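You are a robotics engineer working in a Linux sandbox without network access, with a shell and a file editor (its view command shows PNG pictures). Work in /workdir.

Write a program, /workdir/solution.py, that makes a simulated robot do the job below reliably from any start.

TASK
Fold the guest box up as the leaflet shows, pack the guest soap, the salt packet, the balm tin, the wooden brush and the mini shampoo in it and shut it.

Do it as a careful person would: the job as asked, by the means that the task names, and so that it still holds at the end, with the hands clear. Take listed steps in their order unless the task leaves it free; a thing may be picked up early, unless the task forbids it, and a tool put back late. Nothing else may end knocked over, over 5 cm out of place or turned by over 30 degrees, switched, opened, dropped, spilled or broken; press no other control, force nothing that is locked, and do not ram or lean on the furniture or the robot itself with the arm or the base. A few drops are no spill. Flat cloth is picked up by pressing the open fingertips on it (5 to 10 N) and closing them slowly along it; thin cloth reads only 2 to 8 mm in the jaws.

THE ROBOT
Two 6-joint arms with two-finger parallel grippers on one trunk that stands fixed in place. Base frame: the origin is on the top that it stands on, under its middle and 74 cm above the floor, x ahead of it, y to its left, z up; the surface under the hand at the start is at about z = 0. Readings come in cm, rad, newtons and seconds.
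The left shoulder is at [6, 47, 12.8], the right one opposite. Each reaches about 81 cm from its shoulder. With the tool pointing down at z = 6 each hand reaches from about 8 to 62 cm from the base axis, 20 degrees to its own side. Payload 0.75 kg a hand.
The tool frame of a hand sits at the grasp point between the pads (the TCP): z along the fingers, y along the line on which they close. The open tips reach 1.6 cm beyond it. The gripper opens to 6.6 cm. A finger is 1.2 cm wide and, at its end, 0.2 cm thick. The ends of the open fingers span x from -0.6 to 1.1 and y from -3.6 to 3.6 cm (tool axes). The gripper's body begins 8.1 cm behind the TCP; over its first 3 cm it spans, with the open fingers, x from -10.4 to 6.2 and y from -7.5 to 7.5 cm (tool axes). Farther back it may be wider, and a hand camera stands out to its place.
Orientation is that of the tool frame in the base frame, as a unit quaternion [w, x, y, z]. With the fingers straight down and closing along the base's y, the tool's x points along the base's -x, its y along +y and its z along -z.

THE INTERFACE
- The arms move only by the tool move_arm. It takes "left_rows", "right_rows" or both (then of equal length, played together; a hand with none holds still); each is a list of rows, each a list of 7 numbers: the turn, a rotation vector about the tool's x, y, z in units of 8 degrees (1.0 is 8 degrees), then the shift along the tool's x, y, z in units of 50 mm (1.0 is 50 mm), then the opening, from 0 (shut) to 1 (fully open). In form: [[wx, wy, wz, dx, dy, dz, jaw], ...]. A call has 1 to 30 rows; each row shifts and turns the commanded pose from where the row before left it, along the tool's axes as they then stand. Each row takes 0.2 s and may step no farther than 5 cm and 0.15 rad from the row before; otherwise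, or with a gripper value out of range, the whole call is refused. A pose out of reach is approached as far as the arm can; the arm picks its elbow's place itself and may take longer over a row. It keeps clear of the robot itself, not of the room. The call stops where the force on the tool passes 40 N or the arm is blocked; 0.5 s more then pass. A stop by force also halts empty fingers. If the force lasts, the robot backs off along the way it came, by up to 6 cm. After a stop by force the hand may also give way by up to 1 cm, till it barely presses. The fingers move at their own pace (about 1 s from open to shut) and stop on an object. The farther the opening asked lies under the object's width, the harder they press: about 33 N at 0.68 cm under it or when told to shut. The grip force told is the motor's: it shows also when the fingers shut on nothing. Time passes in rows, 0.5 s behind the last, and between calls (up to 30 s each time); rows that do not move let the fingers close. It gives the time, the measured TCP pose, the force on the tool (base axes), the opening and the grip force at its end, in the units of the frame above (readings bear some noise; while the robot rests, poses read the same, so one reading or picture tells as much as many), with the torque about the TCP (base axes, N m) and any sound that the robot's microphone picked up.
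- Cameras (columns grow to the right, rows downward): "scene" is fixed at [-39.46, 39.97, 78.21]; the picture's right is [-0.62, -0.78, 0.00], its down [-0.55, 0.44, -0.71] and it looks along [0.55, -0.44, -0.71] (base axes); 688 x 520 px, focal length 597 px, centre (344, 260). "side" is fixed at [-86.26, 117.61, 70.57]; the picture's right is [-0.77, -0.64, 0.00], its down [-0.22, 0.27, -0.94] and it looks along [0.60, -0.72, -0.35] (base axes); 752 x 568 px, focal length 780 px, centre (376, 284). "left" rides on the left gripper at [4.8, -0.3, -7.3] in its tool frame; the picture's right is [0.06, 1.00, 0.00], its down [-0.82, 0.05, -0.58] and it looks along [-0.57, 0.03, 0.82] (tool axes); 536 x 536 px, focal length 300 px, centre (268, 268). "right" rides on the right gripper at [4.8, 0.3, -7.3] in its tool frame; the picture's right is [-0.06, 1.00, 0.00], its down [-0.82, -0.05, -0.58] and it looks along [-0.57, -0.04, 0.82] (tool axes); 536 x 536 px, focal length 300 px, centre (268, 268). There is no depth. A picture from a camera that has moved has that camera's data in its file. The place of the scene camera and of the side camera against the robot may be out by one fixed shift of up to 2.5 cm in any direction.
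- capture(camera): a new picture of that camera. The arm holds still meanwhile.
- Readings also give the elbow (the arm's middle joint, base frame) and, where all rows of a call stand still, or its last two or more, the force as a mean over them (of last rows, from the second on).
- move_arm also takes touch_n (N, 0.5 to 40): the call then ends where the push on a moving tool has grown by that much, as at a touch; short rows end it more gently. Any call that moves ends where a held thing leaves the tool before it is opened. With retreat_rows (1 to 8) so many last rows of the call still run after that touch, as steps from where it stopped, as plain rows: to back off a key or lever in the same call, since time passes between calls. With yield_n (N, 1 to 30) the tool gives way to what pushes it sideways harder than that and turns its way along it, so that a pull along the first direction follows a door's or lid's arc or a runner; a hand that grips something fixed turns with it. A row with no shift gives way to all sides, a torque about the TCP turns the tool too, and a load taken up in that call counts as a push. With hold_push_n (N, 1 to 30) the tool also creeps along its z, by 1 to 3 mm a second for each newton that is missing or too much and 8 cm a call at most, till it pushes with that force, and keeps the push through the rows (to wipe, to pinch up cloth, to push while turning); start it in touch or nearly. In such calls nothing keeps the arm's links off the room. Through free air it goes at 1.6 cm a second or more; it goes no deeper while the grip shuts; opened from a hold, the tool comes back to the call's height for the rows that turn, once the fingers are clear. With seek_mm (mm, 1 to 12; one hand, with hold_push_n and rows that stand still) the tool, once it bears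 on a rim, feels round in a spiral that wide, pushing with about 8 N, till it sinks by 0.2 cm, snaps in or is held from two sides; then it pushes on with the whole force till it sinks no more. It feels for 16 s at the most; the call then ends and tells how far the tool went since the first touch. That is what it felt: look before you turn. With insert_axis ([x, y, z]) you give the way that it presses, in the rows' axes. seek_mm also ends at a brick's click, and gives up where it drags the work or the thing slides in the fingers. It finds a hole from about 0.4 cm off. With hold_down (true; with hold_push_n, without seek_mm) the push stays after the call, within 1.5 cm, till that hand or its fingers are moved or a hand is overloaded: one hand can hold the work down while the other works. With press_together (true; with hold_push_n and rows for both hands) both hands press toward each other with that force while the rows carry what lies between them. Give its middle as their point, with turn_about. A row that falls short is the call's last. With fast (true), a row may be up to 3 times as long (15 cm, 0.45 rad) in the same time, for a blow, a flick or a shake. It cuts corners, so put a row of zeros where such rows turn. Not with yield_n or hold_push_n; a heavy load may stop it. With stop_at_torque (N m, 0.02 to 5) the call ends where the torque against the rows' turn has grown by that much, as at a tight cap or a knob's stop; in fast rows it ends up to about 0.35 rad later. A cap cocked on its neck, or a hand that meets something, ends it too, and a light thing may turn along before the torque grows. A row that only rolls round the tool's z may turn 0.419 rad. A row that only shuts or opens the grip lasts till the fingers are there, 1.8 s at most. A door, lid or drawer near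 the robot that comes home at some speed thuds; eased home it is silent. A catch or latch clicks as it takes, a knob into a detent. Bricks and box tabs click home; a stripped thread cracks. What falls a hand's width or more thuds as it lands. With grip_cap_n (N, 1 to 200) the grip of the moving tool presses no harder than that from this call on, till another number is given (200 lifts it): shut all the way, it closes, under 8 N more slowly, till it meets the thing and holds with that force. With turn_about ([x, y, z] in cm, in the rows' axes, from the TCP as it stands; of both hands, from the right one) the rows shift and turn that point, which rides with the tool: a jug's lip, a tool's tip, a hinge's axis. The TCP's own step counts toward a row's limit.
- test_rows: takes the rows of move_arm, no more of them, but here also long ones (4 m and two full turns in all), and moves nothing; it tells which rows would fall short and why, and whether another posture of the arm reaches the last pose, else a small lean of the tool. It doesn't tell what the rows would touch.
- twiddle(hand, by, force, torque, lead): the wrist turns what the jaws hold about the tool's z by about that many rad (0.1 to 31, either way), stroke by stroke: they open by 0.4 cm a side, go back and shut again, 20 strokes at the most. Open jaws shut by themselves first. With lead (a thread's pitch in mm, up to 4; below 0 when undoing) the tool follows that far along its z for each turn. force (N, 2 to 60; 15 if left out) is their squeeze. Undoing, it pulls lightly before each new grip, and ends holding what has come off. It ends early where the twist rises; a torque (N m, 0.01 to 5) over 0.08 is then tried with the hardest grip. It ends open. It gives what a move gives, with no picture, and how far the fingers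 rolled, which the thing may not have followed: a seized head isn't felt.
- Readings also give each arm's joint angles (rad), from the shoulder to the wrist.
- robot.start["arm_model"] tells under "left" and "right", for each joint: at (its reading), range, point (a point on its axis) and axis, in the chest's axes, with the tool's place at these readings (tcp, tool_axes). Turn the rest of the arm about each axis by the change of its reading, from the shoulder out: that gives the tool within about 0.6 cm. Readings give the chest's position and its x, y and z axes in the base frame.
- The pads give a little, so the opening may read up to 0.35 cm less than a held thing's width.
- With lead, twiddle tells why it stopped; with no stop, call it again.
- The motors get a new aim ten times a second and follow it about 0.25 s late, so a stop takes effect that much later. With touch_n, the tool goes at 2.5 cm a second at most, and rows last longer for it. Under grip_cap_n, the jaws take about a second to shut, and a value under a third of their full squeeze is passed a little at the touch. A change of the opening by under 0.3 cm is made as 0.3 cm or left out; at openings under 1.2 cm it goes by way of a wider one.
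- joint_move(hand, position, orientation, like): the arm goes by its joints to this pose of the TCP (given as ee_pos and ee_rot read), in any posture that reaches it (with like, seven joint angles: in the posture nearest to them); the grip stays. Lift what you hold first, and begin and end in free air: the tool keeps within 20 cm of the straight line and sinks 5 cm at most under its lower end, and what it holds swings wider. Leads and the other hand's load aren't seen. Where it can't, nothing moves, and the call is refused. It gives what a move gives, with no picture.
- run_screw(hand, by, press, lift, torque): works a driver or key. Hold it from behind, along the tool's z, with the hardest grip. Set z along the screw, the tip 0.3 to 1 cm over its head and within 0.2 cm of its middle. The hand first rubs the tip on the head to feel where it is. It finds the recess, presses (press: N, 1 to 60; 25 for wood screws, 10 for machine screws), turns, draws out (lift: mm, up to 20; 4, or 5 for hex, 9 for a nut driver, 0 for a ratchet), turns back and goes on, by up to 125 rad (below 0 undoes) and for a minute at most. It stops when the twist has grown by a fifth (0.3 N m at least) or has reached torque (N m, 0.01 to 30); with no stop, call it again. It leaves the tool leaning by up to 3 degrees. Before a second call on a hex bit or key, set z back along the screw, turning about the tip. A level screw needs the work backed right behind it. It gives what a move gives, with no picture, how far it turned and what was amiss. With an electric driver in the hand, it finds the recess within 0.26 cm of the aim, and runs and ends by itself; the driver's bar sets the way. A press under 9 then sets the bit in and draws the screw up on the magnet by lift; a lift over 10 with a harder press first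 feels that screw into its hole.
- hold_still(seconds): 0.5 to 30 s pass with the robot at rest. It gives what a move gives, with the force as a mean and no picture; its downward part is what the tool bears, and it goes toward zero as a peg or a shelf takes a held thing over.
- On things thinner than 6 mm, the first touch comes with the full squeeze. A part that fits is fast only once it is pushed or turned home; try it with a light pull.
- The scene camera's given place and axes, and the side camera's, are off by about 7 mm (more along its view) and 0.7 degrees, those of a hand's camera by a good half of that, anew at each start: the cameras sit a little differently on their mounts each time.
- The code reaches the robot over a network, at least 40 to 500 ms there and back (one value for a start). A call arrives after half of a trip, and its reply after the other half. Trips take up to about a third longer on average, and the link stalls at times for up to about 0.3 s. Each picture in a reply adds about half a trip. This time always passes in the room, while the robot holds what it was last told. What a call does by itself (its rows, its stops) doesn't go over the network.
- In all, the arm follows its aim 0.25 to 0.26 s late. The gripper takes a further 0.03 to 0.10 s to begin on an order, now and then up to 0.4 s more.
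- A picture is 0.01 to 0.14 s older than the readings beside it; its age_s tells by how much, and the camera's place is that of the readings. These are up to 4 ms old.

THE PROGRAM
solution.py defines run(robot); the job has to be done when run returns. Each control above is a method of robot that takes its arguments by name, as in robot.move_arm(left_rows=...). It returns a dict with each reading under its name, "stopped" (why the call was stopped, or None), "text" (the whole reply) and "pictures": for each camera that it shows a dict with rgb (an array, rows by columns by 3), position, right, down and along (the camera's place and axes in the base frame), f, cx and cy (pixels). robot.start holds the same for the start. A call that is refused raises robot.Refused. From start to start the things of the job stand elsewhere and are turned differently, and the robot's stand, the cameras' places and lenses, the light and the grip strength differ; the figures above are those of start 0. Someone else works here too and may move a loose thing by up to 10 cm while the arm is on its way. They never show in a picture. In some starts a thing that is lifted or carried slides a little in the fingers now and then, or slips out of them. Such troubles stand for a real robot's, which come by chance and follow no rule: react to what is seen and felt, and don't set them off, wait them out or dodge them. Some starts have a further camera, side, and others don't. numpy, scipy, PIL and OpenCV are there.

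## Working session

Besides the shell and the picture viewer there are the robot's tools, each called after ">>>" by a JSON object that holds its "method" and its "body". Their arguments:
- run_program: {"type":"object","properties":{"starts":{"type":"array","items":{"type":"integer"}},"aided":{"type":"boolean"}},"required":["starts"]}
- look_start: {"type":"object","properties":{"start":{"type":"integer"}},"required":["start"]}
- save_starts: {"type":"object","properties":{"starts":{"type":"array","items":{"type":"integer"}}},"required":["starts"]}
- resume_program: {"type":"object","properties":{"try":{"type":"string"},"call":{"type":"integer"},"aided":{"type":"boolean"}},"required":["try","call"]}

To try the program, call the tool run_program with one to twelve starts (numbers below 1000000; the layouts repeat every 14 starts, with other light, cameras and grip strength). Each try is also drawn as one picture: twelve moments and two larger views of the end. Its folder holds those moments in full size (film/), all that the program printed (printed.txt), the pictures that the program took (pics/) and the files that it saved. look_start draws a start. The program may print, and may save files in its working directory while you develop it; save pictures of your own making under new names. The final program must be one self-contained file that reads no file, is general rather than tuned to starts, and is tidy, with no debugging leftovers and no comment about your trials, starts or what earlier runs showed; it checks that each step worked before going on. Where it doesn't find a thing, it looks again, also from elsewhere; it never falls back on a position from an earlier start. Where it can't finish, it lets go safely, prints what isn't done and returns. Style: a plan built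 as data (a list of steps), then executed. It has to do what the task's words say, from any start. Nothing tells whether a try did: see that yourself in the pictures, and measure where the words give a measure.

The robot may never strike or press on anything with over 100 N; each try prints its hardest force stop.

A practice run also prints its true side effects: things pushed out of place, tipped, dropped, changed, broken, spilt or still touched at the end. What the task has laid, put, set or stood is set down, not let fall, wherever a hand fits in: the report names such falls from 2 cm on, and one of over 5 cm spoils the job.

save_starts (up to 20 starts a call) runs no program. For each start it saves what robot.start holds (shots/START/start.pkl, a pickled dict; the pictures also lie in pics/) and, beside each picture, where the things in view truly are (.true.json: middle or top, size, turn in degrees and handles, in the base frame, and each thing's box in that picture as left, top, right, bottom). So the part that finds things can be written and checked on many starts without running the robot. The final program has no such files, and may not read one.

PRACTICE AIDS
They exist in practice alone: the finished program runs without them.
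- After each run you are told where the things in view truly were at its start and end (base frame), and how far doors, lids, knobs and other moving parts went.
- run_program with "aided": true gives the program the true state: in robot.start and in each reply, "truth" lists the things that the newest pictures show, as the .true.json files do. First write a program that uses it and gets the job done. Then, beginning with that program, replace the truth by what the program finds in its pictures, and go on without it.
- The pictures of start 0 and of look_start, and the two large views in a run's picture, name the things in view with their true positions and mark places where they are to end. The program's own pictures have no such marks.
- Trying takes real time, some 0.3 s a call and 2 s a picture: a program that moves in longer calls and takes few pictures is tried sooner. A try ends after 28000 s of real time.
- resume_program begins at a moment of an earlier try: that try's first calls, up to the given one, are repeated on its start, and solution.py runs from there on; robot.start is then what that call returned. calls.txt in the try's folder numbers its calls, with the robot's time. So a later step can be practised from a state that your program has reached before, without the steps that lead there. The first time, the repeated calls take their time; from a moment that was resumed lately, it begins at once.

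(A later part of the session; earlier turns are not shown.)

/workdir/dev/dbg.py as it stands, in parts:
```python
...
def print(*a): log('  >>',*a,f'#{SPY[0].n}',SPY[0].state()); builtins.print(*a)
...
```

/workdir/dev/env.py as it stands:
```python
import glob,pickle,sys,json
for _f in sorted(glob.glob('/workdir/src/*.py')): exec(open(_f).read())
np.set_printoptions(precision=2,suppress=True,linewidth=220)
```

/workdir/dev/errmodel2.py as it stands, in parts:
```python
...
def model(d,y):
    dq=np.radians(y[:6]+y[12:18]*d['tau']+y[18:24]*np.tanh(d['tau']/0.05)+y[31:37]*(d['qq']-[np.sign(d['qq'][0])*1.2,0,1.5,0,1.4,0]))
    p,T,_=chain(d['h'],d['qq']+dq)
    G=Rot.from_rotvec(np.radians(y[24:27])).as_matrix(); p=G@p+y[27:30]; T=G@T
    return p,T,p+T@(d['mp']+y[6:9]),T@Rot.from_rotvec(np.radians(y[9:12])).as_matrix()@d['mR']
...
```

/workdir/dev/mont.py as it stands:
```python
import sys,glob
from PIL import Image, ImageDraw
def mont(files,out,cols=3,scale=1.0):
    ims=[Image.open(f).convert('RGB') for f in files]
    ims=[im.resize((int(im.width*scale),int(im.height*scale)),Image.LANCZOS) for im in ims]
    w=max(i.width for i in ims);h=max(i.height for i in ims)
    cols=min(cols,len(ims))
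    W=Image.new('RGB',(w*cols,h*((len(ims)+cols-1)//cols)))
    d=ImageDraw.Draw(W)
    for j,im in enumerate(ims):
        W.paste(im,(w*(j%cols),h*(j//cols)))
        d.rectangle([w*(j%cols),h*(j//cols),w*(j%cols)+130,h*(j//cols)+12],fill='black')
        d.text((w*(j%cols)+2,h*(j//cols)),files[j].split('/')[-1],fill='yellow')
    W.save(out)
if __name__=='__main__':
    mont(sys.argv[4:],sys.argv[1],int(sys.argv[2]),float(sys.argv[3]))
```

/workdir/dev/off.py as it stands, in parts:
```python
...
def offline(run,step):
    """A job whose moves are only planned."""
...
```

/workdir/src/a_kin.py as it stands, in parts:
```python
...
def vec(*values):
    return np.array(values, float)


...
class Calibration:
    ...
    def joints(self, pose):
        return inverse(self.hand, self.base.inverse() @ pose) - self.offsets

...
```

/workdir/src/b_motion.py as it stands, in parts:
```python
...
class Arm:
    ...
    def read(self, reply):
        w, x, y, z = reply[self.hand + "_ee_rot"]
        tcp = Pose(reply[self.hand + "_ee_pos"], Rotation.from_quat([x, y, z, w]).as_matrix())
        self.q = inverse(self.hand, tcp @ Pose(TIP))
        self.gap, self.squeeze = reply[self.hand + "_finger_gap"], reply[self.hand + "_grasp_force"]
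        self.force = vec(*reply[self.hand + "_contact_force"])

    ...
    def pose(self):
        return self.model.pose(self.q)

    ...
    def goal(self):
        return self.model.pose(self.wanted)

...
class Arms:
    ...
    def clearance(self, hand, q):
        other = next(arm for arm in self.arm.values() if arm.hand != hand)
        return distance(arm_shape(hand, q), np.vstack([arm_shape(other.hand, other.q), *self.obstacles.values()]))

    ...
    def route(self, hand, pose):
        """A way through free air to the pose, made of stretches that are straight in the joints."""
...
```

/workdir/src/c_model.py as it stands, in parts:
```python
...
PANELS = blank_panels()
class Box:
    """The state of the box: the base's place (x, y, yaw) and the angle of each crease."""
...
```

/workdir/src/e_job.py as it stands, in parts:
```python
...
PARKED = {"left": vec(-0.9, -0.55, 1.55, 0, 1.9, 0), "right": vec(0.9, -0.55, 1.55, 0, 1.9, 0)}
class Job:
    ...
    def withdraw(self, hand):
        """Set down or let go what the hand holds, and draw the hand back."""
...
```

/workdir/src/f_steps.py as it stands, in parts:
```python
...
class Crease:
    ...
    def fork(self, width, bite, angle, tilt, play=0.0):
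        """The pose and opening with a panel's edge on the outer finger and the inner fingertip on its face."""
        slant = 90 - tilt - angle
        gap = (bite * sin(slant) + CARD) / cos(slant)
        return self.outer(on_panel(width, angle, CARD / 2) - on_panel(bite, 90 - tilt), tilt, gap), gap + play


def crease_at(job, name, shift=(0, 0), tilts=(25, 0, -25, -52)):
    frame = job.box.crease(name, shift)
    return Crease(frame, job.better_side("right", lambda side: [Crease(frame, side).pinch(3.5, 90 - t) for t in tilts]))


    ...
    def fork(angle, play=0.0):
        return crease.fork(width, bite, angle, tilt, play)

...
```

```bash
cd /workdir && cat src/f_steps.py
```

```text
# ---------------------------------------------------------------- getting ready

# Camera places and headings of the picture's top for the calibration.
SURVEY = {"right": [((14, -22, 24), -10), ((18, -14, 23), -130), ((12, -6, 25), 110), ((20, -25, 24), 150),
                    ((15, -2, 24), 50), ((4, -26, 24), 170), ((-4, -20, 23), 20), ((2, -16, 23), -100)],
          "left": [((14, 16, 25), 5), ((18, 8, 24), 130), ((13, 0, 25), -110), ((17, -8, 23), 180),
                   ((15, -6, 24), -40), ((6, 22, 25), -150)]}


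def note_leaflet(job, *views):
    first = View("scene", job.arms.robot.start["pictures"]["scene"])
    first.camera = job.scene_camera or first.camera
    job.arms.obstacles["leaflet"] = leaflet_shape(find_leaflet([first, *views]))


def clear_view(job):
    note_leaflet(job)
    for hand in HANDS:
        job.arms.anchor(hand)
        job.park(hand)
    job.box = find_blank(job.picture("scene"))


def calibrate(job, viewpoints):
    """Learn the arms' errors and the scene camera's pose from pictures of the flat blank."""
    seen = []
    for hand, stations in viewpoints.items():
        for place, top in stations:
            target = job.box.pose @ (Y * np.clip(0.7 * (job.box.pose.inverse() @ place)[1], -4, 22))
            if job.arms.free(hand, looking(hand, place, target, turn(Z, top) @ X)):
                view = job.view_from(hand, place, target, [top])
                seen.append((view, match_blank(view, job.box)))
        job.park(hand)
        if sum(view.name == hand and match is not None for view, match in seen) < 2:
            raise Failure(f"the {hand} camera does not see the blank")
    job.surveys.append((job.box.place, [pair for pair in seen if pair[1]]))
    places, models = fit_calibration(job.surveys, {hand: job.arms[hand].model for hand in HANDS})
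    for hand, model in models.items():
        job.arms[hand].model = model
    scene = job.picture("scene")
    job.box, match = Box(places[-1]), match_blank(scene, job.box)
    if match is None:
        raise Failure("the scene camera does not see the blank")
    job.scene_camera = scene.camera = fit_camera(scene, job.box, match)
    job.rear = job.rear or find_rear_edge(scene)
    job.arms.obstacles["wall"] = wall_shape(job.rear + TABLE_DEPTH)
    note_leaflet(job, scene)


def touch_down(job, hand, pose, force=5):
    """Lower the hand by steps till it is held up with a force. Gives how far above the pose that is."""
    arm = job.arms[hand]
    job.move(hand, pose.shifted(1.5 * Z), pose.shifted(0.7 * Z), WAIT)
    free, lag = arm.force[2], (arm.pose.p - arm.goal.p)[2]
    for height in np.arange(0.3, -1.0 - force / 30, -0.2):
        job.move(hand, pose.shifted(height * Z), WAIT)
        if arm.force[2] > free + force or (arm.pose.p - arm.goal.p)[2] > max(0, lag) + 0.15 + force / 33:
            return (arm.pose.p - pose.p)[2]
    raise Failure(f"the {hand} hand meets nothing")


def press(job, hand, point, R, force, jaw=0.0):
    """Press the card on the table with the fingertips."""
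    touch = Pose(point + Z * (0.23 + 0.5 * abs(R[2, 0]) + 0.2 * abs(R[2, 1])), R)
    job.fly(hand, touch.shifted(9 * Z), jaw)
    job.move(hand, touch.shifted(Z * touch_down(job, hand, touch)), Load(-force / 2 * Z), Load(-force * Z))


def lift_off(job, hand):
    job.move(hand, Load(-4 * Z), UNLOAD, job.arms[hand].goal.shifted(9 * Z))


def overhang(job):
    """The place for a side wall's crease at which the wall reaches out over the table's rear edge."""
    return vec(min(-8.6, job.rear + 1.6), -21, 0)


def rear_wall(box):
    return min(("left wall", "right wall"), key=lambda name: box.crease(name).p[0])


def drag_blank(job):
    """Slide the flat blank under a fingertip till a side wall overhangs the table."""
    for _ in range(5):
        shift = (overhang(job) - job.box.crease(rear_wall(job.box)).p) * (1, 1, 0)
        if np.linalg.norm(shift) < 0.9:
            return
        press(job, "right", job.box.pose @ (5 * Y) + 2 * unit(shift), axes(-Z, -X), 11)
        end = job.arms["right"].goal.shifted(1.1 * shift)
        job.move("right", (end, Load(11 * (0.35 * unit(shift) - Z))), pace=1.0)
        lift_off(job, "right")
        job.park("right")
        job.box = find_blank(job.picture("scene"))
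    raise Failure("the blank does not slide")


# ---------------------------------------------------------------- folding

def leaning(tilt, side):
    """Tool axes in a crease's frame: closing across the crease, leaning outward by tilt."""
    return axes((-sin(tilt), 0, -cos(tilt)), Y * side)


def on_panel(radius, angle, off=0.0):
    """A point in a crease's frame, on a panel folded to this angle; off is toward its outer face."""
    return vec(radius * cos(angle) + off * sin(angle), 0, radius * sin(angle) - off * cos(angle))


class Crease:
    """Fingertip poses at a crease, with the hand's camera on one side."""

    def __init__(self, frame, side):
        self.frame, self.side = frame, side

    def middle(self, point, tilt):
        return self.frame @ Pose(point, leaning(tilt, self.side))

    def inner(self, point, tilt, gap):
        """The pose that has the inner fingertip at a point."""
        return self.middle(point + vec(cos(tilt), 0, -sin(tilt)) * gap / 2, tilt)

    def outer(self, point, tilt, gap):
        return self.inner(point, tilt, -gap)

    def pinch(self, radius, angle, most=90):
        return self.middle(on_panel(radius, angle), min(most, 90 - angle))

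    def fork(self, width, bite, angle, tilt, play=0.0):
        """The pose and opening with a panel's edge on the outer finger and the inner fingertip on its face."""
        slant = 90 - tilt - angle
        gap = (bite * sin(slant) + CARD) / cos(slant)
        return self.outer(on_panel(width, angle, CARD / 2) - on_panel(bite, 90 - tilt), tilt, gap), gap + play


def crease_at(job, name, shift=(0, 0), tilts=(25, 0, -25, -52)):
    frame = job.box.crease(name, shift)
    return Crease(frame, job.better_side("right", lambda side: [Crease(frame, side).pinch(3.5, 90 - t) for t in tilts]))


def measure(job, name, expected, shift=(0, 0), inward=2):
    spot = (job.box.pose.inverse() @ job.box.crease(name, shift).p)[:2]
    job.assume({name: expected})
    job.look(spot - inward * unit(spot))
    return job.box.angles[name]


def fold_overhanging(job, name, upto, shift=(0, 0)):
    """Fold a flat panel that overhangs the table, forking it with one finger under its edge."""
    width, bite, tilt = PANELS[name].width, 1.9, 45 - 1.5 * job.attempt
    crease = crease_at(job, name, shift, (tilt, 20, 0, 90 - upto))

    def fork(angle, play=0.0):
        return crease.fork(width, bite, angle, tilt, play)

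    first, gap = fork(0, 2.0)
    job.doubt[name] = 0, 110
    job.fly("right", crease.middle((width, 0, 9), 10), gap)
    job.move("right", crease.middle((width, 0, 2), 30), first, fork(0, 1.0), *map(fork, range(0, 46, 9)), 0.0, WAIT, WAIT)
    job.expect_card("right")
    bend(job, crease, width - bite, 45, upto)
    measure(job, name, rest_angle(upto), shift)


def rest_angle(upto):
    """Where a crease comes to rest after it has been held at an angle for some seconds."""
    return 0.62 * upto - 4


def bend(job, crease, radius, start, upto):
    """Turn a pinched panel on to an angle, hold it there while the crease takes its set, and let it go."""
    def tip(angle):
        return crease.outer(on_panel(radius, angle, CARD / 2), -50, 0.8), 0.8

    steepest, end = min(upto, 142), rest_angle(upto) + 10
    push = [(*tip((steepest + upto) / 2), Load(-9 * Z)), tip(upto)] if upto > steepest else []
    job.move("right", *(crease.pinch(radius, angle) for angle in np.linspace(start, steepest, 16)[1:]), *push)
    job.arms.rest(6)
    job.move("right", (*tip(steepest), UNLOAD) if push else WAIT,
             *(crease.pinch(radius, angle) for angle in np.linspace(steepest - 5, end, 9)),
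             3.5, WAIT, WAIT, crease.pinch(radius + 2.5, end - 5), crease.pinch(radius + 2.5, end - 5).shifted(5 * Z))


def tow(job, name, grip, *places):
    """Slide the box through some places by a wall. grip is the point where it is taken, in its crease's frame."""
    places = [job.box.place, *places]
    places[0] = places[0] + Z * 360 * np.round((places[1][2] - places[0][2]) / 360)
    boxes = [Box(place, job.box.angles) for a, b in zip(places, places[1:]) for place in np.linspace(a, b, 12)]

    def grips(side):
        return [Crease(box.crease(name), side).middle(grip, 90 - box.angles[name]) for box in boxes]

    way = grips(job.better_side("right", grips))
    job.fly("right", way[0] @ Pose(-6 * Z), 4.0)
    job.move("right", way[0], 0.0, WAIT, WAIT, WAIT)
    job.expect_card("right")
    job.move("right", *way, WAIT, 4.0, WAIT, WAIT, way[-1] @ Pose(-6 * Z), pace=1.5)
    job.box = boxes[-1]
    job.look()


def tow_to(job, name, grip, goal, via=()):
    """Tow the box till it lies at the goal, aiming past it by what it lagged."""
    aim = vec(*goal)
    for attempt in range(4):
        miss = vec(*(goal - job.box.place)[:2], wrap(goal[2] - job.box.place[2]))
        if np.linalg.norm(miss / (1, 1, 4)) < 0.8 + 0.2 * attempt:
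            return
        if np.linalg.norm(miss / (1, 1, 4)) < 2:
            aim = goal + 0.4 * miss
        tow(job, name, grip, *(place for place in via if (place[2] - job.box.place[2]) * (goal[2] - place[2]) > 0), aim)
    raise Failure("the box does not follow the hand")


# Places (x, y, yaw) for the box at which the arms have room for each piece of the work.
FOR_WALLS, FOR_EARS, FOR_FRONT = vec(4.5, -20.5, 6), vec(2.5, -20, 4), vec(15.5, -15.5, 18)
FOR_WING, FOR_PACKING, FOR_LID = vec(13, -23, 90), vec(12.5, -15, 90), vec(14.7, -18.7, 90)


def tow_by_side(job, goal):
    name = max(("right wall", "left wall"), key=lambda name: job.box.angles[name] > 45)
    job.box = Box((*job.box.place[:2], wrap(job.box.place[2] - 90) + 90), job.box.angles)
    yaw = job.box.place[2]
    tow_to(job, name, on_panel(3.3, job.box.angles[name]), goal, [(5, -24.5, yaw - 1), (5, -24.5, 40)] if yaw > 60 else [])


def tow_back(job, goal):
    """Tow the box back by a side wall if the work has pushed it well away from its place."""
    if np.linalg.norm((job.box.place - goal) / (1, 1, 4)) > 3.2:
        tow_by_side(job, goal)


def tow_by_front(job, goal):
    tow_to(job, "front", vec(-0.33, 0, 2.8), goal, [(13, -17, 30), (13, -17, 75)])


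def tow_lid_out(job, goal):
    """Tow the box to the goal, or so much farther back that the wings reach out over the table's rear edge."""
    tow_by_front(job, goal + vec(1, 0.7, 0) * min(0, job.rear + 24.6 - goal[0]))


def fold_rear_walls(job):
    """Fold the side wall that overhangs. If it is the right one, turn the blank round for the left one."""
    job.look((job.box.pose.inverse() @ (overhang(job) + 3 * X))[:2])
    if rear_wall(job.box) == "right wall":
        start_fold(job, "right wall", 135)
    if job.box.angles["right wall"] > STARTED:
        tow_by_side(job, overhang(job) + (9.6, 0.5, 5))
    start_fold(job, "left wall", 135)


def prise(job, name, shift):
    """Start a flat panel's fold: one fingertip pins the card, the other lifts the panel by its edge."""
    arm, crease, width = job.arms["right"], crease_at(job, name, shift), PANELS[name].width
    frame, gap = crease.frame, width + 1.1

    def edge(reach, tilt, z):
        return crease.outer(vec(width + reach, 0, z), tilt, gap)

    job.doubt[name] = 0, 60
    job.fly("right", edge(0.7, 7, 9), gap)
    table = touch_down(job, "right", edge(0.7, 7, 0))
    job.move("right", *(edge(reach, 7, table - 0.12) for reach in (0.4, 0.1, -0.2)), edge(-0.2, 2.4, table - 0.22), WAIT)
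    gap = arm.gap
    pin = (frame.inverse() @ arm.pose).p - X * gap / 2 + Z * 0.12
    inner = arm.pose.R.T @ frame.R @ (-X * gap / 2)
    push = frame.R @ vec(-8, 0, -22)
    job.move("right", crease.inner(pin, 2.4, gap), Load(push, inner / 2), width - 0.8, WAIT, grip_cap_n=15)
    gap = arm.gap
    pin[0] = (frame.inverse() @ arm.pose).p[0] - gap / 2
    way = [crease.inner(pin - Z * 0.2 * sin(tilt), tilt, gap + tilt / 46 * 0.7) for tilt in range(-2, -47, -4)]
    job.arms.move({"right": [(way[0], Load(push, inner)), *way[1:], *[WAIT] * 17]})
    job.move("right", (arm.goal.shifted(0.5 * Z), FULL_GAP, UNLOAD), arm.goal.toward(way[5], 0.17).shifted(0.8 * Z),
             way[5].shifted(1.3 * Z), way[5].shifted(3 * Z), way[2].shifted(9 * Z), grip_cap_n=200)
    measure(job, name, 20, shift, inward=9)


STARTED = 21                            # from this angle on, a finger fits under a panel


def start_fold(job, name, upto=None, shift=(0, 0)):
    """Begin a fold: over the table's edge, up to an angle, or else by prising."""
    for aside in (0, 0, 1, -1, 2, -2):
        if job.box.angles[name] > STARTED:
            return
        if upto:
            fold_overhanging(job, name, upto, shift)
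        else:
            tow_back(job, FOR_WALLS)
            prise(job, name, (0, aside))
    raise Failure(f"the {name} does not come up")


def crease_to(job, name, upto, shift=(0, 0)):
    """Take a panel whose fold is started and bend it on."""
    crease, width, angle = crease_at(job, name, shift), PANELS[name].width, job.box.angles[name]
    radius = width - 1.5
    job.doubt[name] = 15, 125
    if angle > 58:
        job.fly("right", crease.pinch(radius, angle, 15).shifted(7 * Z), 3.0)
        job.move("right", crease.pinch(radius, angle, 15), 0.0, WAIT, WAIT)
    else:
        first, gap = crease.fork(width, 1.6, angle, 25, 2.4)
        job.fly("right", first.shifted(8 * Z), gap)
        job.move("right", first, crease.fork(width, 1.6, angle, 25, 1.2),
                 *(crease.fork(width, 1.6, a, 25) for a in np.linspace(angle, 65, 5)), 0.0, WAIT, WAIT)
    job.expect_card("right")
    bend(job, crease, radius, max(angle, 68), upto)
    measure(job, name, rest_angle(upto), shift)


def roll_ear(job, name, upto):
    """Pinch an ear and turn it inward about its upright crease."""
    sx, sy = np.sign(PANELS[name].crease.p[:2])
    hinge = job.box.pose.inverse() @ job.box.frame(PANELS[name].parent) @ vec(sx * 12.99, sy * 8.83, CARD / 2)
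    start = job.box.angles[name]
    job.doubt[name] = -12, 120

    def pinch(angle):
        return job.box.pose @ hinged(hinge, Z, sx * sy * angle) @ Pose(hinge + 3.87 * sy * Y, axes(-Z, Y * sy))

    first = Pose(pinch(start).p, pinch(max(start, 8)).R)
    out = job.box.pose.R @ X * sx * (start < 8)
    job.fly("right", first.shifted(out + 6 * Z), 4.0)
    job.move("right", first.shifted(out), 2.0, WAIT, (first.shifted(0.6 * out), 1.3), first.shifted(0.3 * out),
             (first, 0.0), WAIT, WAIT)
    job.expect_card("right")
    job.move("right", *map(pinch, np.arange(upto, start + 8, -6)[::-1]))
    job.arms.rest(6)
    job.move("right", *map(pinch, np.linspace(upto - 6, 96, 10)), 2.4, WAIT, WAIT, pinch(92).shifted(6 * Z))
    measure(job, name, 88)


def square_up(job, how, name, least, upto, *more):
    """Bend a panel ever farther till it rests at an angle or beyond."""
    for attempt in range(5):
        missing = least - attempt * (attempt > 1) - job.box.angles[name]
        if missing < 0:
            return
        upto = min(166, upto + (missing + attempt - 1) * (attempt > 0))
        how(job, name, upto, *more)
    raise Failure(f"the {name} springs back")


def hold_flap(job):
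    press(job, "left", job.box.pose @ vec(4, 34, 0), axes(-Z, Y - X), 20)


def let_go(job):
    lift_off(job, "left")
    job.park("left")
    job.arms.anchor("left")


def hold_base(job):
    job.park("right")
    press(job, "left", job.box.pose @ (4 * Y), job.box.pose.R @ axes(-Z * cos(38) - Y * sin(38), Y), 24)


FRONT_RANGES = {"front": (25, 93), "inner": (0, 91)}


def raise_front(job):
    """Lift the inner wall's edge till it stays off the table, then take it and pull the front wall up by it."""
    crease = Crease(job.box.crease("front", (1.5, 0)), -1)

    def edge(reach, bent=0, z=0, gap=4.6):
        return crease.outer(vec(WALL, 0, z) + on_panel(5.79 + reach, bent), min(27, 10 + 0.4 * bent), gap)

    def beside(bent=0, z=0):
        return edge(0.6, bent, z, FULL_GAP)

    def pinch(front, bent, radius=3.4):
        point = on_panel(WALL, front) + on_panel(0.67, front + bent / 2) + on_panel(radius, front + bent)
        return crease.middle(point, min(27, 90 - front - bent))

    if job.box.angles["front"] > 33:
        return
    job.doubt["front"] = 0, 60
    job.fly("right", beside(z=9), FULL_GAP)
    table = touch_down(job, "right", beside())
    # The gently closing jaws keep a fingertip pressed against the edge while it rises and the card curls.
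    job.move("right", *((beside(z=table + z), 0.0) for z in np.linspace(-0.17, 0, 20)),
             *(beside(bent, table) for bent in 38 * np.linspace(0.13, 1, 24) ** 2), grip_cap_n=8)
    job.arms.rest(3)
    job.move("right", FULL_GAP, WAIT, WAIT, beside(30), beside(15), edge(1.2, 15), 4.6, grip_cap_n=200)
    job.move("right", edge(0.8, z=table + 0.2), edge(0.4, z=table + 0.1), edge(-0.35, z=table + 0.1),
             *(edge(-0.62, bent, table) for bent in (1, *range(4, 49, 7))),
             edge(-2, 52), (pinch(12, 44), 2.0), WAIT, (pinch(20, 38), 0.0), WAIT, WAIT)
    job.expect_card("right")
    job.move("right", *(pinch(front, 32 - (front - 30) / 6) for front in range(30, 81, 5)))
    job.arms.rest(4)
    job.move("right", *(pinch(front, 22) for front in range(75, 54, -5)), 3.0, WAIT, WAIT, pinch(55, 22, radius=7))
    job.assume({"inner": 6})
    if measure(job, "front", 43, inward=-4) < 33:
        raise Failure("the front wall does not come up")


def roll_over(job):
    """Push the inner wall over the ears and down, then squeeze it against the front wall till its tabs catch."""
    crease = Crease(job.box.crease("front", (0.7, 0)), -1)

    def tip(x, z, tilt=25, gap=2.6):
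        return crease.inner(vec(x, 0, z), tilt, gap), gap

    def behind(front, gap):
        return crease.outer(on_panel(4.5, front, 0.3), 26, gap), gap

    if job.box.angles["front"] > 84:
        return
    job.doubt |= FRONT_RANGES
    if job.box.angles["inner"] < 27:
        job.fly("right", *tip(9.3, 13, 12))
        job.move("right", tip(9.3, 5.5, 12), tip(7, 5.3), tip(4, 6.7), tip(1, 7.5), pace=1.5)
        job.move("right", tip(-0.6, 7.5), tip(-1.7, 7.3), tip(-2.4, 6.8, 25, 3.3), pace=0.4)
    else:
        job.fly("right", *tip(-1.7, 14, 0, 6.5))
        job.move("right", tip(-1.7, 6.2, 0, 6.5), *(behind(front, 6.5) for front in range(40, 91, 10)), pace=1.5)
        job.move("right", *(behind(90, gap) for gap in (5.6, 4.7, 3.8)))
    job.move("right", tip(-2.9, 6.2, 25, 3.8), tip(-3.1, 5.4, 25, 3.8), tip(-3.1, 4.7, 25, 3.8), tip(-3.1, 4.0, 20, 3.8),
             tip(-2.9, 3.2, 10, 3.3), tip(-2.8, 2.2, 0, 3.3), pace=0.3)
    job.move("right", tip(-2.9, 0.6, 0, 3.3), WAIT, tip(-2.3, 0.6, -6, 2.9), WAIT, tip(-1.8, 0.6, -6, 2.2),
             WAIT, WAIT, tip(-1.2, 0.7, -6, 1.4), WAIT, WAIT, pace=0.7)
    for pull in (0.1, 0.3, 0.5, 0.5):
        job.move("right", tip(pull - 0.33, 0.8, -6 - 10 * pull, 0.0), *[WAIT] * 4, tip(-0.33, 0.8, 0, 0.0), *[WAIT] * 4)
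        if job.arms["right"].gap < 1.0:
            break
    job.move("right", tip(-0.33, 0.7, -5, 0.0), tip(-0.1, 0.6, -10, 0.0), *[WAIT] * 4)
    job.move("right", 2.2, WAIT, WAIT, (crease.middle((-0.33, 0, 1), 0), 5.0), WAIT, crease.middle((-0.33, 0, 8), 0))


def press_front(job):
    """Press on the front wall's top, which drives its tabs into the base."""
    top = Crease(job.box.crease("front"), -1).middle((-0.42, 0, 5.7), 0) @ on_table(0, 0, -35)
    job.fly("right", top.shifted(3 * Z), 0.0)
    touch_down(job, "right", top, 22)
    job.arms.rest(6)
    job.move("right", top.shifted(6 * Z))


def lock_front(job):
    job.doubt |= FRONT_RANGES
    press_front(job)
    job.assume({"inner": 90})
    if measure(job, "front", 90, inward=-4) < 84:
        raise Failure("the front wall does not stay up")
    job.assume(dict.fromkeys(("front", "inner", "left wall", "right wall", "left front ear", "right front ear"), 90))
```

```bash
cd /workdir && cat dev/off.py && cat runs/129_start87/pics/286_right.json && ls runs/129_start87/film && python dev/mont.py tmp/m87.png 2 1.0 runs/129_start87/pics/286_right.png runs/129_start87/pics/287_scene.png
```

```text
exec(open('/workdir/dev/env.py').read())
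import os; os.chdir('/workdir/tmp'); exec(open('/workdir/dev/dbg.py').read()); os.chdir('/workdir')
log=print=builtins.print
Arms.move=_move
class Dummy:
    def __init__(s): s.start=pickle.load(open('/workdir/shots/0/start.pkl','rb')); s.T={}; s.n=0
def offline(run,step):
    """A job whose moves are only planned."""
    job=Job(Dummy()); Arms.anchor=lambda s,h,aim=None:None; Arms.rest=lambda s,t:None
    d=pickle.loads(pickle.load(open(f'/workdir/runs/{run}/states.pkl','rb'))[step]); restore(job,d); job.arms.robot.T=d['T']
    for A in job.arms.arm.values(): A.q=A.wanted
    def move(s,ways,pace=3.0,**k):
        for h,w in ways.items():
            A=s[h]; tr=A.track(w,pace); c=[s.clearance(h,q) for q,_,_ in tr]
            for st in tr: A.aims_to(*st)
            A.q=A.wanted; A.gap=max(A.jaw,0.2); Q=np.array([q for q,_,_ in tr])
            if min(c)<0.5 or SHOW: print('  ',h,len(tr),'to',A.goal.p,'clear %.1f'%min(c),'joint margin %.2f'%min((Q-JOINT_LOW).min(),(JOINT_HIGH-Q).min()))
        return True
    Arms.move=move
    return job
SHOW=1
def load_view(run,n):
    m=pickle.load(open(f'/workdir/runs/{run}/meta.pkl','rb'))[n]
    rgb=cv2.imread(f"/workdir/runs/{run}/c{n:03d}_{m['name']}.png")[...,::-1].copy(); R=m['R']
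    v=View(m['name'],dict(rgb=rgb,f=m['f'],cx=m['c'][0],cy=m['c'][1],position=m['p'],right=R[:,0],down=R[:,1],along=R[:,2])); v.meta=m; v.q=m['q']; return v
{"position": [12.97, -22.46, 26.46], "right": [-0.5892, 0.8066, 0.0462], "down": [0.7912, 0.5645, 0.2355], "along": [0.1639, 0.1754, -0.9707], "f": 300.0, "cx": 268.0, "cy": 268.0, "age_s": 0.02}00_0s.png
01_43s.png
02_87s.png
03_134s.png
04_188s.png
05_242s.png
06_343s.png
07_436s.png
08_503s.png
09_562s.png
10_678s.png
11_771s.png
```

View /workdir/tmp/m87.png

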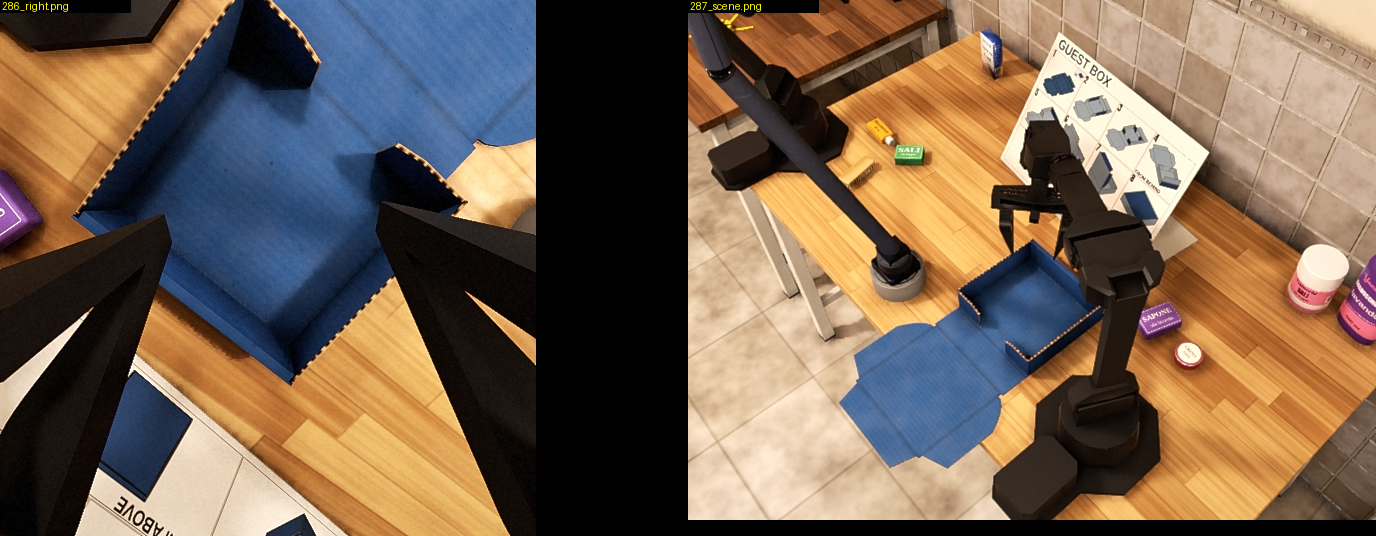

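```bash
cd /workdir && ls runs | grep -E '^12[68]' && cat dev/mk && sed -n 1,200p dev/dbg.py
```

```text
126_start54
126_start55
126_start57
126_start58
126_start59
126_start60
126_start61
126_start63
126_start65
126_start66
126_start67
128_start46
128_start68
128_start69
128_start70
128_start72
128_start73
128_start74
128_start75
128_start77
128_start86
#!/usr/bin/env python3
"""mk [run:step[:first] ...] [--last N] [--loud a,b] [-x file]"""
import sys,glob,pickle,base64,zlib,argparse,py_compile
p=argparse.ArgumentParser(); p.add_argument('runs',nargs='*'); p.add_argument('--last',type=int,default=99); p.add_argument('--loud',default=''); p.add_argument('-x')
a=p.parse_args()
s=''.join(open(f).read() for f in sorted(glob.glob('/workdir/src/*.py')))+open('/workdir/dev/dbg.py').read()+f'LAST={a.last}; LOUD=[{a.loud}]\n'
for r in a.runs:
    run,step,*first=r.split(':'); step=int(step)
    b=pickle.load(open(f'/workdir/runs/{run}/states.pkl','rb'))[step]; n=pickle.loads(b)['n']
    t=[float(l.split()[1]) for l in open(f'/workdir/runs/{run}/calls.txt') if l.split()[0]==str(n)]
    s+=f'STATES.append(({t[0]},{int(first[0]) if first else step%100},{base64.b64encode(zlib.compress(b))!r}))\n'; print('resume',run,'call',n,t)
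if a.x: s+=open(a.x).read()
open('/workdir/solution.py','w').write(s); py_compile.compile('/workdir/solution.py',doraise=True)
import pickle, builtins, os, traceback, time, base64, zlib
np.set_printoptions(precision=2,suppress=True,linewidth=220)
_log=open('log.txt','w')
def log(*a): builtins.print(*a,file=_log,flush=True)
def print(*a): log('  >>',*a,f'#{SPY[0].n}',SPY[0].state()); builtins.print(*a)
SPY=[None]
def fm(v,n=1): return ' '.join(f'{x:.{n}f}' for x in v)
LOC={'back wall':(0,9.15),'front wall':(0,-9.15),'right side':(9.64,0),'left side':(-9.64,0)}
TN={'right side':'right wall','left side':'left wall','front wall':'front','wall top':'rim','inner wall':'inner','back wall':'back','lid flap':'flap','right lid wing':'right wing','left lid wing':'left wing'}
AB={'right wall':'RS','left wall':'LS','front':'FW','rim':'WT','inner':'IW','back':'BW','lid':'L','flap':'LF','right wing':'RW','left wing':'LW','right back ear':'RBE','left back ear':'LBE','right front ear':'RFE','left front ear':'LFE'}
class Spy:
    def __init__(s,robot,n=0):
        s.r=robot; s.start=robot.start; s.Refused=robot.Refused; s.n=n; s.T={}; s.seen=set(); s.note(robot.start)
    def note(s,r,fresh=True):
        if fresh: s.seen=set()
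        for t in r.get('truth') or []: s.T[t['name']]=t; s.seen.add(t['name'])
    def pose(s):
        t=s.T['guest box']; a=[(0,0)]; b=[t['centre'][:2]]
        for n in s.seen:
            if n[10:] in LOC: a.append(LOC[n[10:]]); b.append(s.T[n]['pivot'][:2])
        if len(a)<3: return vec(*b[0],t['yaw'])
        if 'guest box' not in s.seen: a,b=a[1:],b[1:]
        a=np.array(a)@[1,1j]; b=np.array(b)@[1,1j]; th=np.angle(((b-b.mean())*np.conj(a-a.mean())).sum()); c=b.mean()-a.mean()*np.exp(1j*th)
        return vec(c.real,c.imag,np.degrees(th))
    def angles(s): return {TN.get(n[10:],n[10:]):s.T[n]['now'] for n in sorted(s.seen) if 'now' in s.T[n]}
    def state(s):
        if 'guest box' not in s.T: return ''
        t=s.T['guest box']; A=s.angles(); old=s.__dict__.setdefault('old',{})
        ch=[n for n in A if abs(A[n]-old.get(n,0))>1.2]; old.update({n:A[n] for n in ch})
        return (f"| {fm(s.pose())} "+(f"tilt {t['tilt']} " if t['tilt'] else '') if 'guest box' in s.seen else '| ')+' '.join(f"{AB[n]}={A[n]:.0f}" for n in ch)
    def __getattr__(s,name):
        def call(**kw):
            try: r=getattr(s.r,name)(**kw)
            except s.r.Refused as e: log('   REFUSED',name,str(e)[:200]); raise
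            s.n+=1
            if name=='test_rows':
                if 'short' in r['text']: log('     test',r['text'][22:75])
                return r
            s.note(r,name!='capture')
            if name!='capture':
                extra=[l for l in r['text'].split('\n') if not l.startswith(('time','left_','right_','chest','left joints','right joints','stops so far'))]
                if extra: log(f'   !! #{s.n}',[e[:170] for e in extra])
            return r
        return call
_move=Arms.move
VERBOSE=[]; FRAME=[Pose()]
def _logged(s,ways,*a,**k):
    ok=_move(s,ways,*a,**k); F=FRAME[0].inverse()
    for i,h in enumerate(ways if VERBOSE or not ok else []):
        A=s[h]
        log(f"  #{s.robot.n} {h[0]} at",fm(F@A.pose.p),'err',fm(F.R@(A.pose.p-A.goal.p)),'F',fm(F.R@A.force,0),'gap',A.gap,round(s.reply[h+'_grasp_force']),s.robot.state() if i==0 else '')
    return ok
Arms.move=_logged
_picture=Job.picture
def _saved(job,name):
    v=_picture(job,name); spy=job.arms.robot
    cv2.imwrite(f'c{spy.n:03d}_{name}.png',v.rgb[...,::-1])
    META[spy.n]=dict(name=name,f=v.f,c=v.centre,p=v.camera.p,R=v.camera.R,q=getattr(v,'q',None),T={n:spy.T[n] for n in spy.seen},all=dict(spy.T),G=GAUGE[0],place=spy.pose() if 'guest box' in spy.T else None,angles=spy.angles(),box=job.box and (job.box.place,job.box.angles))
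    return v
META={}; GAUGE=[vec(0,0,0)]
Job.picture=_saved
def flat(P): return vec(*P.p[:2],heading(P.R[:,0]))
def compare(job):
    spy=job.arms.robot
    if not job.box: return ''
    if 'guest box' not in spy.T: return 'est '+fm(job.box.place)+' '+' '.join(f'{AB[n]}={a:.0f}' for n,a in job.box.angles.items() if abs(a)>1 and not 86<a<93)
    A=spy.angles()
    return 'd '+fm(flat((on_table(*GAUGE[0])@on_table(*spy.pose())).inverse()@job.box.pose),2)+' '+' '.join(f'{AB[n]}{job.box.angles[n]-A[n]:+.0f}' for n in A if n!='rim' and abs(job.box.angles[n]-A[n])>2.5)+' '+spy.state()
def plain(o):
    if isinstance(o,Pose): return ('Pose',o.p,o.R)
    if isinstance(o,Box): return ('Box',o.place,o.angles)
    if isinstance(o,dict): return {k:plain(v) for k,v in o.items()}
    return o
def rich(o):
    if isinstance(o,tuple) and len(o) and isinstance(o[0],str) and o[0] in ('Pose','Box'): return globals()[o[0]](*o[1:])
    if isinstance(o,dict): return {k:rich(v) for k,v in o.items()}
    return o
def dump(job):
    return dict(job=plain({k:v for k,v in job.__dict__.items() if k not in ('arms','surveys','overview')}),obst=job.arms.obstacles,G=GAUGE[0],n=job.arms.robot.n,T=job.arms.robot.T,
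        arms={h:dict(values=A.model.values,sent=A.sent,wanted=A.wanted,trend=A.trend,jaw=A.jaw,load=None if A.load is UNLOAD else (A.load.force,A.load.point)) for h,A in job.arms.arm.items()})
def restore(job,d):
    job.__dict__.update(rich(d['job'])); job.arms.obstacles=d['obst']|{'robot':ROBOT_SHAPE}|({'wall':wall_shape(job.rear+TABLE_DEPTH)} if job.rear else {}); GAUGE[0]=d['G']; spy=job.arms.robot; spy.n=d['n']
    if spy.T: spy.T=d['T']|spy.T
    for h,a in d['arms'].items():
        A=job.arms[h]; A.model=Calibration(h,a['values']); A.sent,A.wanted,A.trend,A.jaw=a['sent'],a['wanted'],a['trend'],a['jaw']; A.load=UNLOAD if a['load'] is None else Load(*a['load'])
        job.arms.anchor(h)
def after(name,note):
    f=globals()[name]
    def g(job,*a,**k):
        r=f(job,*a,**k); log('   ',name,f'#{job.arms.robot.n}',note(job,r,*a)); return r
    globals()[name]=g
    for _,acts in PLAN: acts[:]=[tuple(g if e is f else e for e in s) for s in acts]
def thing_truth(job,th,frame=None):
    t=job.arms.robot.T.get(th.name)
    if not t: return ''
    e=flat((frame or job.box.pose).inverse()@on_table(*GAUGE[0])@on_table(*t['centre'][:2],t['yaw']))
    return f"true {fm(e[:2])} {wrap(e[2],180):.0f}"+(f" tilt {t['tilt']} z {t['centre'][2]}" if t['tilt'] else '')
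after('prise',lambda job,r,*a:compare(job))
after('locate',lambda job,r,th,*a:f"{r[0]} {fm(r[1])} "+thing_truth(job,th,on_table(*r[1])))
after("carry",lambda job,r,h,th,lying,take,put,*a:f"z {fm(take.R[2],2)} n{len(r)} "+thing_truth(job,th))
after('nudge',lambda job,r,h,th,*a:thing_truth(job,th,Pose()))
STATES=[]; STATE=None; FIRST=0; LAST=99; LOUD=()
class Enough(Exception): pass
_recover=Job.recover
def _rec(job): _recover(job); log('   recovered',f'#{job.arms.robot.n}',compare(job))
Job.recover=_rec
_run=run; _init=Job.__init__
def _init2(job,robot):
    _init(job,robot); JOB.append(job)
    if STATE: restore(job,pickle.loads(zlib.decompress(base64.b64decode(STATE))))
Job.__init__=_init2; JOB=[]; FRAMES={}
def run(robot):
    global FIRST,STATE
    if STATES: _,FIRST,STATE=min(STATES,key=lambda e:abs(e[0]-robot.start['time']))
    spy=SPY[0]=Spy(robot); S={}; begun=[]
    def wrapped(k,action):
        def act(job,*a):
            if k<FIRST and not begun: return
            begun.append(k); S[k+100*(begun.count(k)-1)]=pickle.dumps(dump(job)); VERBOSE[:]=[1]*(k in LOUD); n=spy.n
            if k>LAST: raise Enough
            FRAME[0]=job.box.crease(FRAMES[k]) if k in FRAMES else job.box.pose if k in LOUD else Pose()
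            action(job,*a)
            if action is calibrate and 'guest box' in spy.T: GAUGE[0]=flat(job.box.pose@on_table(*spy.pose()).inverse()); log('  gauge',fm(GAUGE[0],2),round(job.rear,1),[len(m[0]) for v,m in job.surveys[-1][1]])
            if spy.n>n: log(f"{k} #{spy.n} {action.__name__[:10]}",*[getattr(e,'name',e) for e in a if isinstance(e,(str,Thing))],compare(job))
        return act
    k=0
    for _,acts in PLAN:
        for i,(f,*a) in enumerate(acts): acts[i]=(wrapped(k,f),*a); k+=1
    try: _run(spy); S[99]=pickle.dumps(dump(JOB[0])); log('END',round(JOB[0].arms.reply['time']))
    except Enough: pass
    except Exception: log(traceback.format_exc())
    pickle.dump(S,open('states.pkl','wb')); pickle.dump(META,open('meta.pkl','wb'))
```

```bash
cd /workdir && grep -h -A4 -E "tow_lid_ou" runs/128_start*/log.txt runs/126_start*/log.txt | grep -v "^--" | cut -c1-200 | grep -E "!!|tow_lid|right wing" | head -70
cat > tmp/t87.py <<'E'
exec(open('/workdir/dev/off.py').read())
SHOW=0
for run in ['128_start46','128_start68','128_start69','128_start70','128_start72','128_start73','128_start74','128_start75','128_start86']:
    S=pickle.load(open(f'runs/{run}/states.pkl','rb'))
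    if 23 not in S: continue
    job=offline(run,23)
    job.box=Box(vec(13.5,-22.4,91),job.box.angles)
    name='right wing'; width=PANELS[name].width
    c=crease_at(job,name,(0,5),(45,20,0,-30))
    A=job.arms['right']
    p,g=c.fork(width,1.9,45,45)
    A.wanted=A.q=A.sent=A.model.joints(p); A.jaw=0;A.gap=0;A.squeeze=0
    out=[]
    for k in range(4):
        job.withdraw('right')
        try: job.arms.route('right',A.model.pose(PARKED['right'])); r='ok'
        except Failure: r='NO'
        out.append(f"{r} {job.arms.clearance('right',A.wanted):.1f} {A.goal.p.round(1)}")
    print(run,'side',c.side,'rear',round(job.rear,1),'clear %.1f'%job.arms.clearance('right',A.model.joints(c.fork(width,1.9,0,45,2)[0])),out)
E
python tmp/t87.py
```

```text
21 #240 tow_lid_ou d -0.08 0.02 0.03  | 13.1 -22.7 88.4 
22 #248 start_fold right wing d -0.13 -0.01 -0.13  | 13.0 -23.0 89.1 LW=1 RW=58
23 #256 square_up right wing d 0.07 -0.04 0.27  | 13.3 -23.3 89.7 RW=89
24 #262 tow_lid_ou d -0.09 0.03 -0.08  | 12.6 -15.5 89.9 IW=90 WT=89
21 #217 tow_lid_ou d -0.17 -0.00 0.00  | 13.3 -22.7 88.2 
22 #225 start_fold right wing d -0.11 -0.12 -0.33  | 13.4 -23.1 88.6 LW=1 RW=68
23 #233 square_up right wing d -0.02 -0.04 -0.02  | 13.7 -23.4 89.1 RW=91
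24 #239 tow_lid_ou d -0.13 -0.01 -0.41  | 12.9 -15.4 90.3 IW=92 WT=87
21 #242 tow_lid_ou d -0.11 0.03 0.31  | 13.0 -22.8 88.5 
22 #251 start_fold right wing d -0.07 -0.15 -0.29  | 13.1 -23.2 89.3 LW=1 RW=68
23 #259 square_up right wing d 0.07 -0.13 0.46  | 13.4 -24.3 89.7 RW=92
24 #265 tow_lid_ou d -0.04 0.02 0.06 IW-3 | 12.7 -15.5 89.9 IW=93 WT=86
21 #255 tow_lid_ou d 0.04 -0.02 0.46  | 13.1 -22.6 89.1 IW=92
22 #263 start_fold right wing d -0.11 -0.13 0.01  | 13.1 -22.7 89.7 LW=1 RW=67
23 #279 square_up right wing d 0.10 -0.01 1.04  | 13.3 -24.5 90.3 RW=91
24 #285 tow_lid_ou d 0.04 0.09 0.40 IW-3 | 12.6 -15.1 90.3 WT=86
21 #239 tow_lid_ou d -0.04 0.04 0.11  | 13.6 -22.1 89.1 
22 #247 start_fold right wing d -0.15 -0.06 -0.42  | 13.6 -22.1 89.7 LW=1 RW=68
23 #263 square_up right wing d 0.03 0.00 0.30  | 14.0 -24.0 89.7 RW=96
24 #269 tow_lid_ou d 0.00 0.07 0.03  | 13.0 -14.7 90.4 IW=92 WT=87
21 #223 tow_lid_ou d -0.06 -0.03 0.52  | 13.1 -22.9 88.7 
22 #232 start_fold right wing d -0.19 -0.14 -0.48  | 13.3 -22.9 89.7 LW=1 RW=69
23 #240 square_up right wing d 0.02 -0.04 0.56 RW-3 | 13.2 -24.2 88.7 RW=93
24 #246 tow_lid_ou d -0.02 -0.04 0.44  | 12.6 -15.4 90.1 IW=92 WT=87
21 #252 tow_lid_ou d -0.14 -0.02 0.25  | 12.4 -23.2 88.5 
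22 #261 start_fold right wing d -0.14 -0.03 -0.32  | 12.4 -23.3 89.1 LW=1 RW=69
23 #269 square_up right wing d 0.10 -0.11 0.31  | 12.4 -24.7 88.1 RW=91
24 #275 tow_lid_ou d -0.09 -0.01 0.21 IW-3 | 12.1 -15.8 89.5 IW=93 WT=86
21 #234 tow_lid_ou d -0.01 0.02 0.21  | 13.4 -22.9 89.1 
22 #243 start_fold right wing d -0.06 -0.07 -0.04  | 13.3 -23.3 89.2 LW=1 RW=68
23 #251 square_up right wing d 0.05 -0.08 0.21  | 13.4 -23.8 89.7 RW=93
24 #257 tow_lid_ou d -0.04 0.07 0.18 IW-3 | 12.9 -15.4 90.1 IW=93 WT=86
21 #256 tow_lid_ou d 0.03 0.06 0.21  | 13.2 -22.7 89.1 
22 #264 start_fold right wing d -0.08 -0.12 -0.25  | 13.1 -22.7 89.3 LW=1 RW=68
23 #272 square_up right wing d 0.08 -0.00 0.43  | 13.2 -23.7 88.8 RW=92
24 #278 tow_lid_ou d 0.05 0.09 0.53  | 12.8 -15.0 90.1 IW=92 WT=88
21 #242 tow_lid_ou d -0.08 0.01 0.26  | 10.5 -24.7 88.8 
22 #250 start_fold right wing d -0.12 -0.07 -0.15  | 10.5 -24.6 89.5 LW=1 RW=69
23 #258 square_up right wing d 0.04 -0.04 0.37  | 10.7 -25.3 89.9 RW=91
24 #264 tow_lid_ou d -0.07 0.05 0.19  | 10.6 -17.1 90.0 IW=92 WT=87
21 #236 tow_lid_ou d -0.11 0.05 0.45  | 13.3 -22.7 88.7 
22 #244 start_fold right wing d -0.00 -0.10 0.05  | 13.3 -22.9 90.2 LW=1 RW=61
23 #252 square_up right wing d 0.02 -0.10 0.43  | 13.3 -23.9 90.5 RW=90
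24 #258 tow_lid_ou d -0.06 -0.03 0.35 IW-3 | 12.9 -15.3 90.3 IW=93 WT=87
   !! #260 ["right hand out of reach, approached as far as the arm can: row 4 (row 4: the arm would meet the robot's body; short by 0.9 cm and 0.052 rad)"]
21 #225 tow_lid_ou d -0.03 0.06 0.53  | 12.2 -22.2 88.5 
22 #233 start_fold right wing d 0.04 -0.02 -0.06  | 12.5 -22.1 90.1 LW=1 RW=64
23 #241 square_up right wing d 0.18 -0.03 0.56  | 12.5 -23.0 89.9 RW=94
24 #247 tow_lid_ou d -0.01 0.05 0.27 IW-3 | 11.7 -15.2 90.2 IW=93 WT=86
21 #230 tow_lid_ou d -0.10 0.05 0.14  | 13.0 -22.8 88.9 
22 #238 start_fold right wing d -0.16 -0.12 -0.32  | 13.0 -23.3 89.1 LW=1 RW=64
23 #254 square_up right wing d 0.04 -0.01 0.32  | 13.0 -25.8 88.0 RW=95
24 #260 tow_lid_ou d -0.05 0.06 -0.27 IW-3 | 12.5 -15.1 90.3 IW=93 WT=86
21 #240 tow_lid_ou d 0.05 -0.04 0.26  | 13.6 -22.5 89.5 
22 #248 start_fold right wing d 0.00 0.01 0.17  | 13.7 -22.8 90.3 LW=1 RW=59
23 #256 square_up right wing d 0.01 -0.04 0.09  | 13.9 -24.0 90.5 RW=91
24 #262 tow_lid_ou d 0.02 0.05 0.03  | 13.3 -14.7 90.9 IW=92 WT=87
21 #222 tow_lid_ou d -0.14 0.01 0.16  | 13.0 -22.5 88.7 
22 #231 start_fold right wing d -0.09 -0.13 -0.07  | 13.1 -22.6 89.3 LW=1 RW=68
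23 #239 square_up right wing d -0.02 -0.08 0.19  | 13.3 -23.8 88.9 RW=92
24 #245 tow_lid_ou d -0.12 -0.05 0.13  | 12.5 -15.5 89.7 IW=92 WT=88
21 #223 tow_lid_ou d -0.06 0.04 -0.14  | 12.3 -23.1 88.9 
22 #232 start_fold right wing d -0.06 -0.17 0.06  | 12.4 -23.0 89.1 LW=1 RW=69
23 #240 square_up right wing d -0.00 -0.09 0.01  | 12.5 -24.1 88.7 RW=92
24 #246 tow_lid_ou d -0.07 0.00 0.02  | 12.1 -15.4 89.3 IW=92 WT=87
21 #222 tow_lid_ou d -0.04 0.07 0.34  | 13.4 -22.7 88.8 
22 #230 start_fold right wing d -0.02 -0.09 -0.10  | 13.6 -23.0 89.5 LW=1 RW=68
23 #238 square_up right wing d 0.15 -0.06 0.49  | 13.6 -24.1 88.9 RW=92
24 #244 tow_lid_ou d -0.06 0.04 0.32 IW-3 | 12.9 -15.7 90.1 IW=93 WT=86
21 #281 tow_lid_ou d -0.09 -0.03 -0.03  | 12.9 -22.7 88.6 Traceback (most recent call last):
  File "/workdir/tmp/t87.py", line 15, in <module>
    job.withdraw('right')
    ~~~~~~~~~~~~^^^^^^^^^
  File "<string>", line 76, in withdraw
AttributeError: 'Dummy' object has no attribute 'Refused'
```

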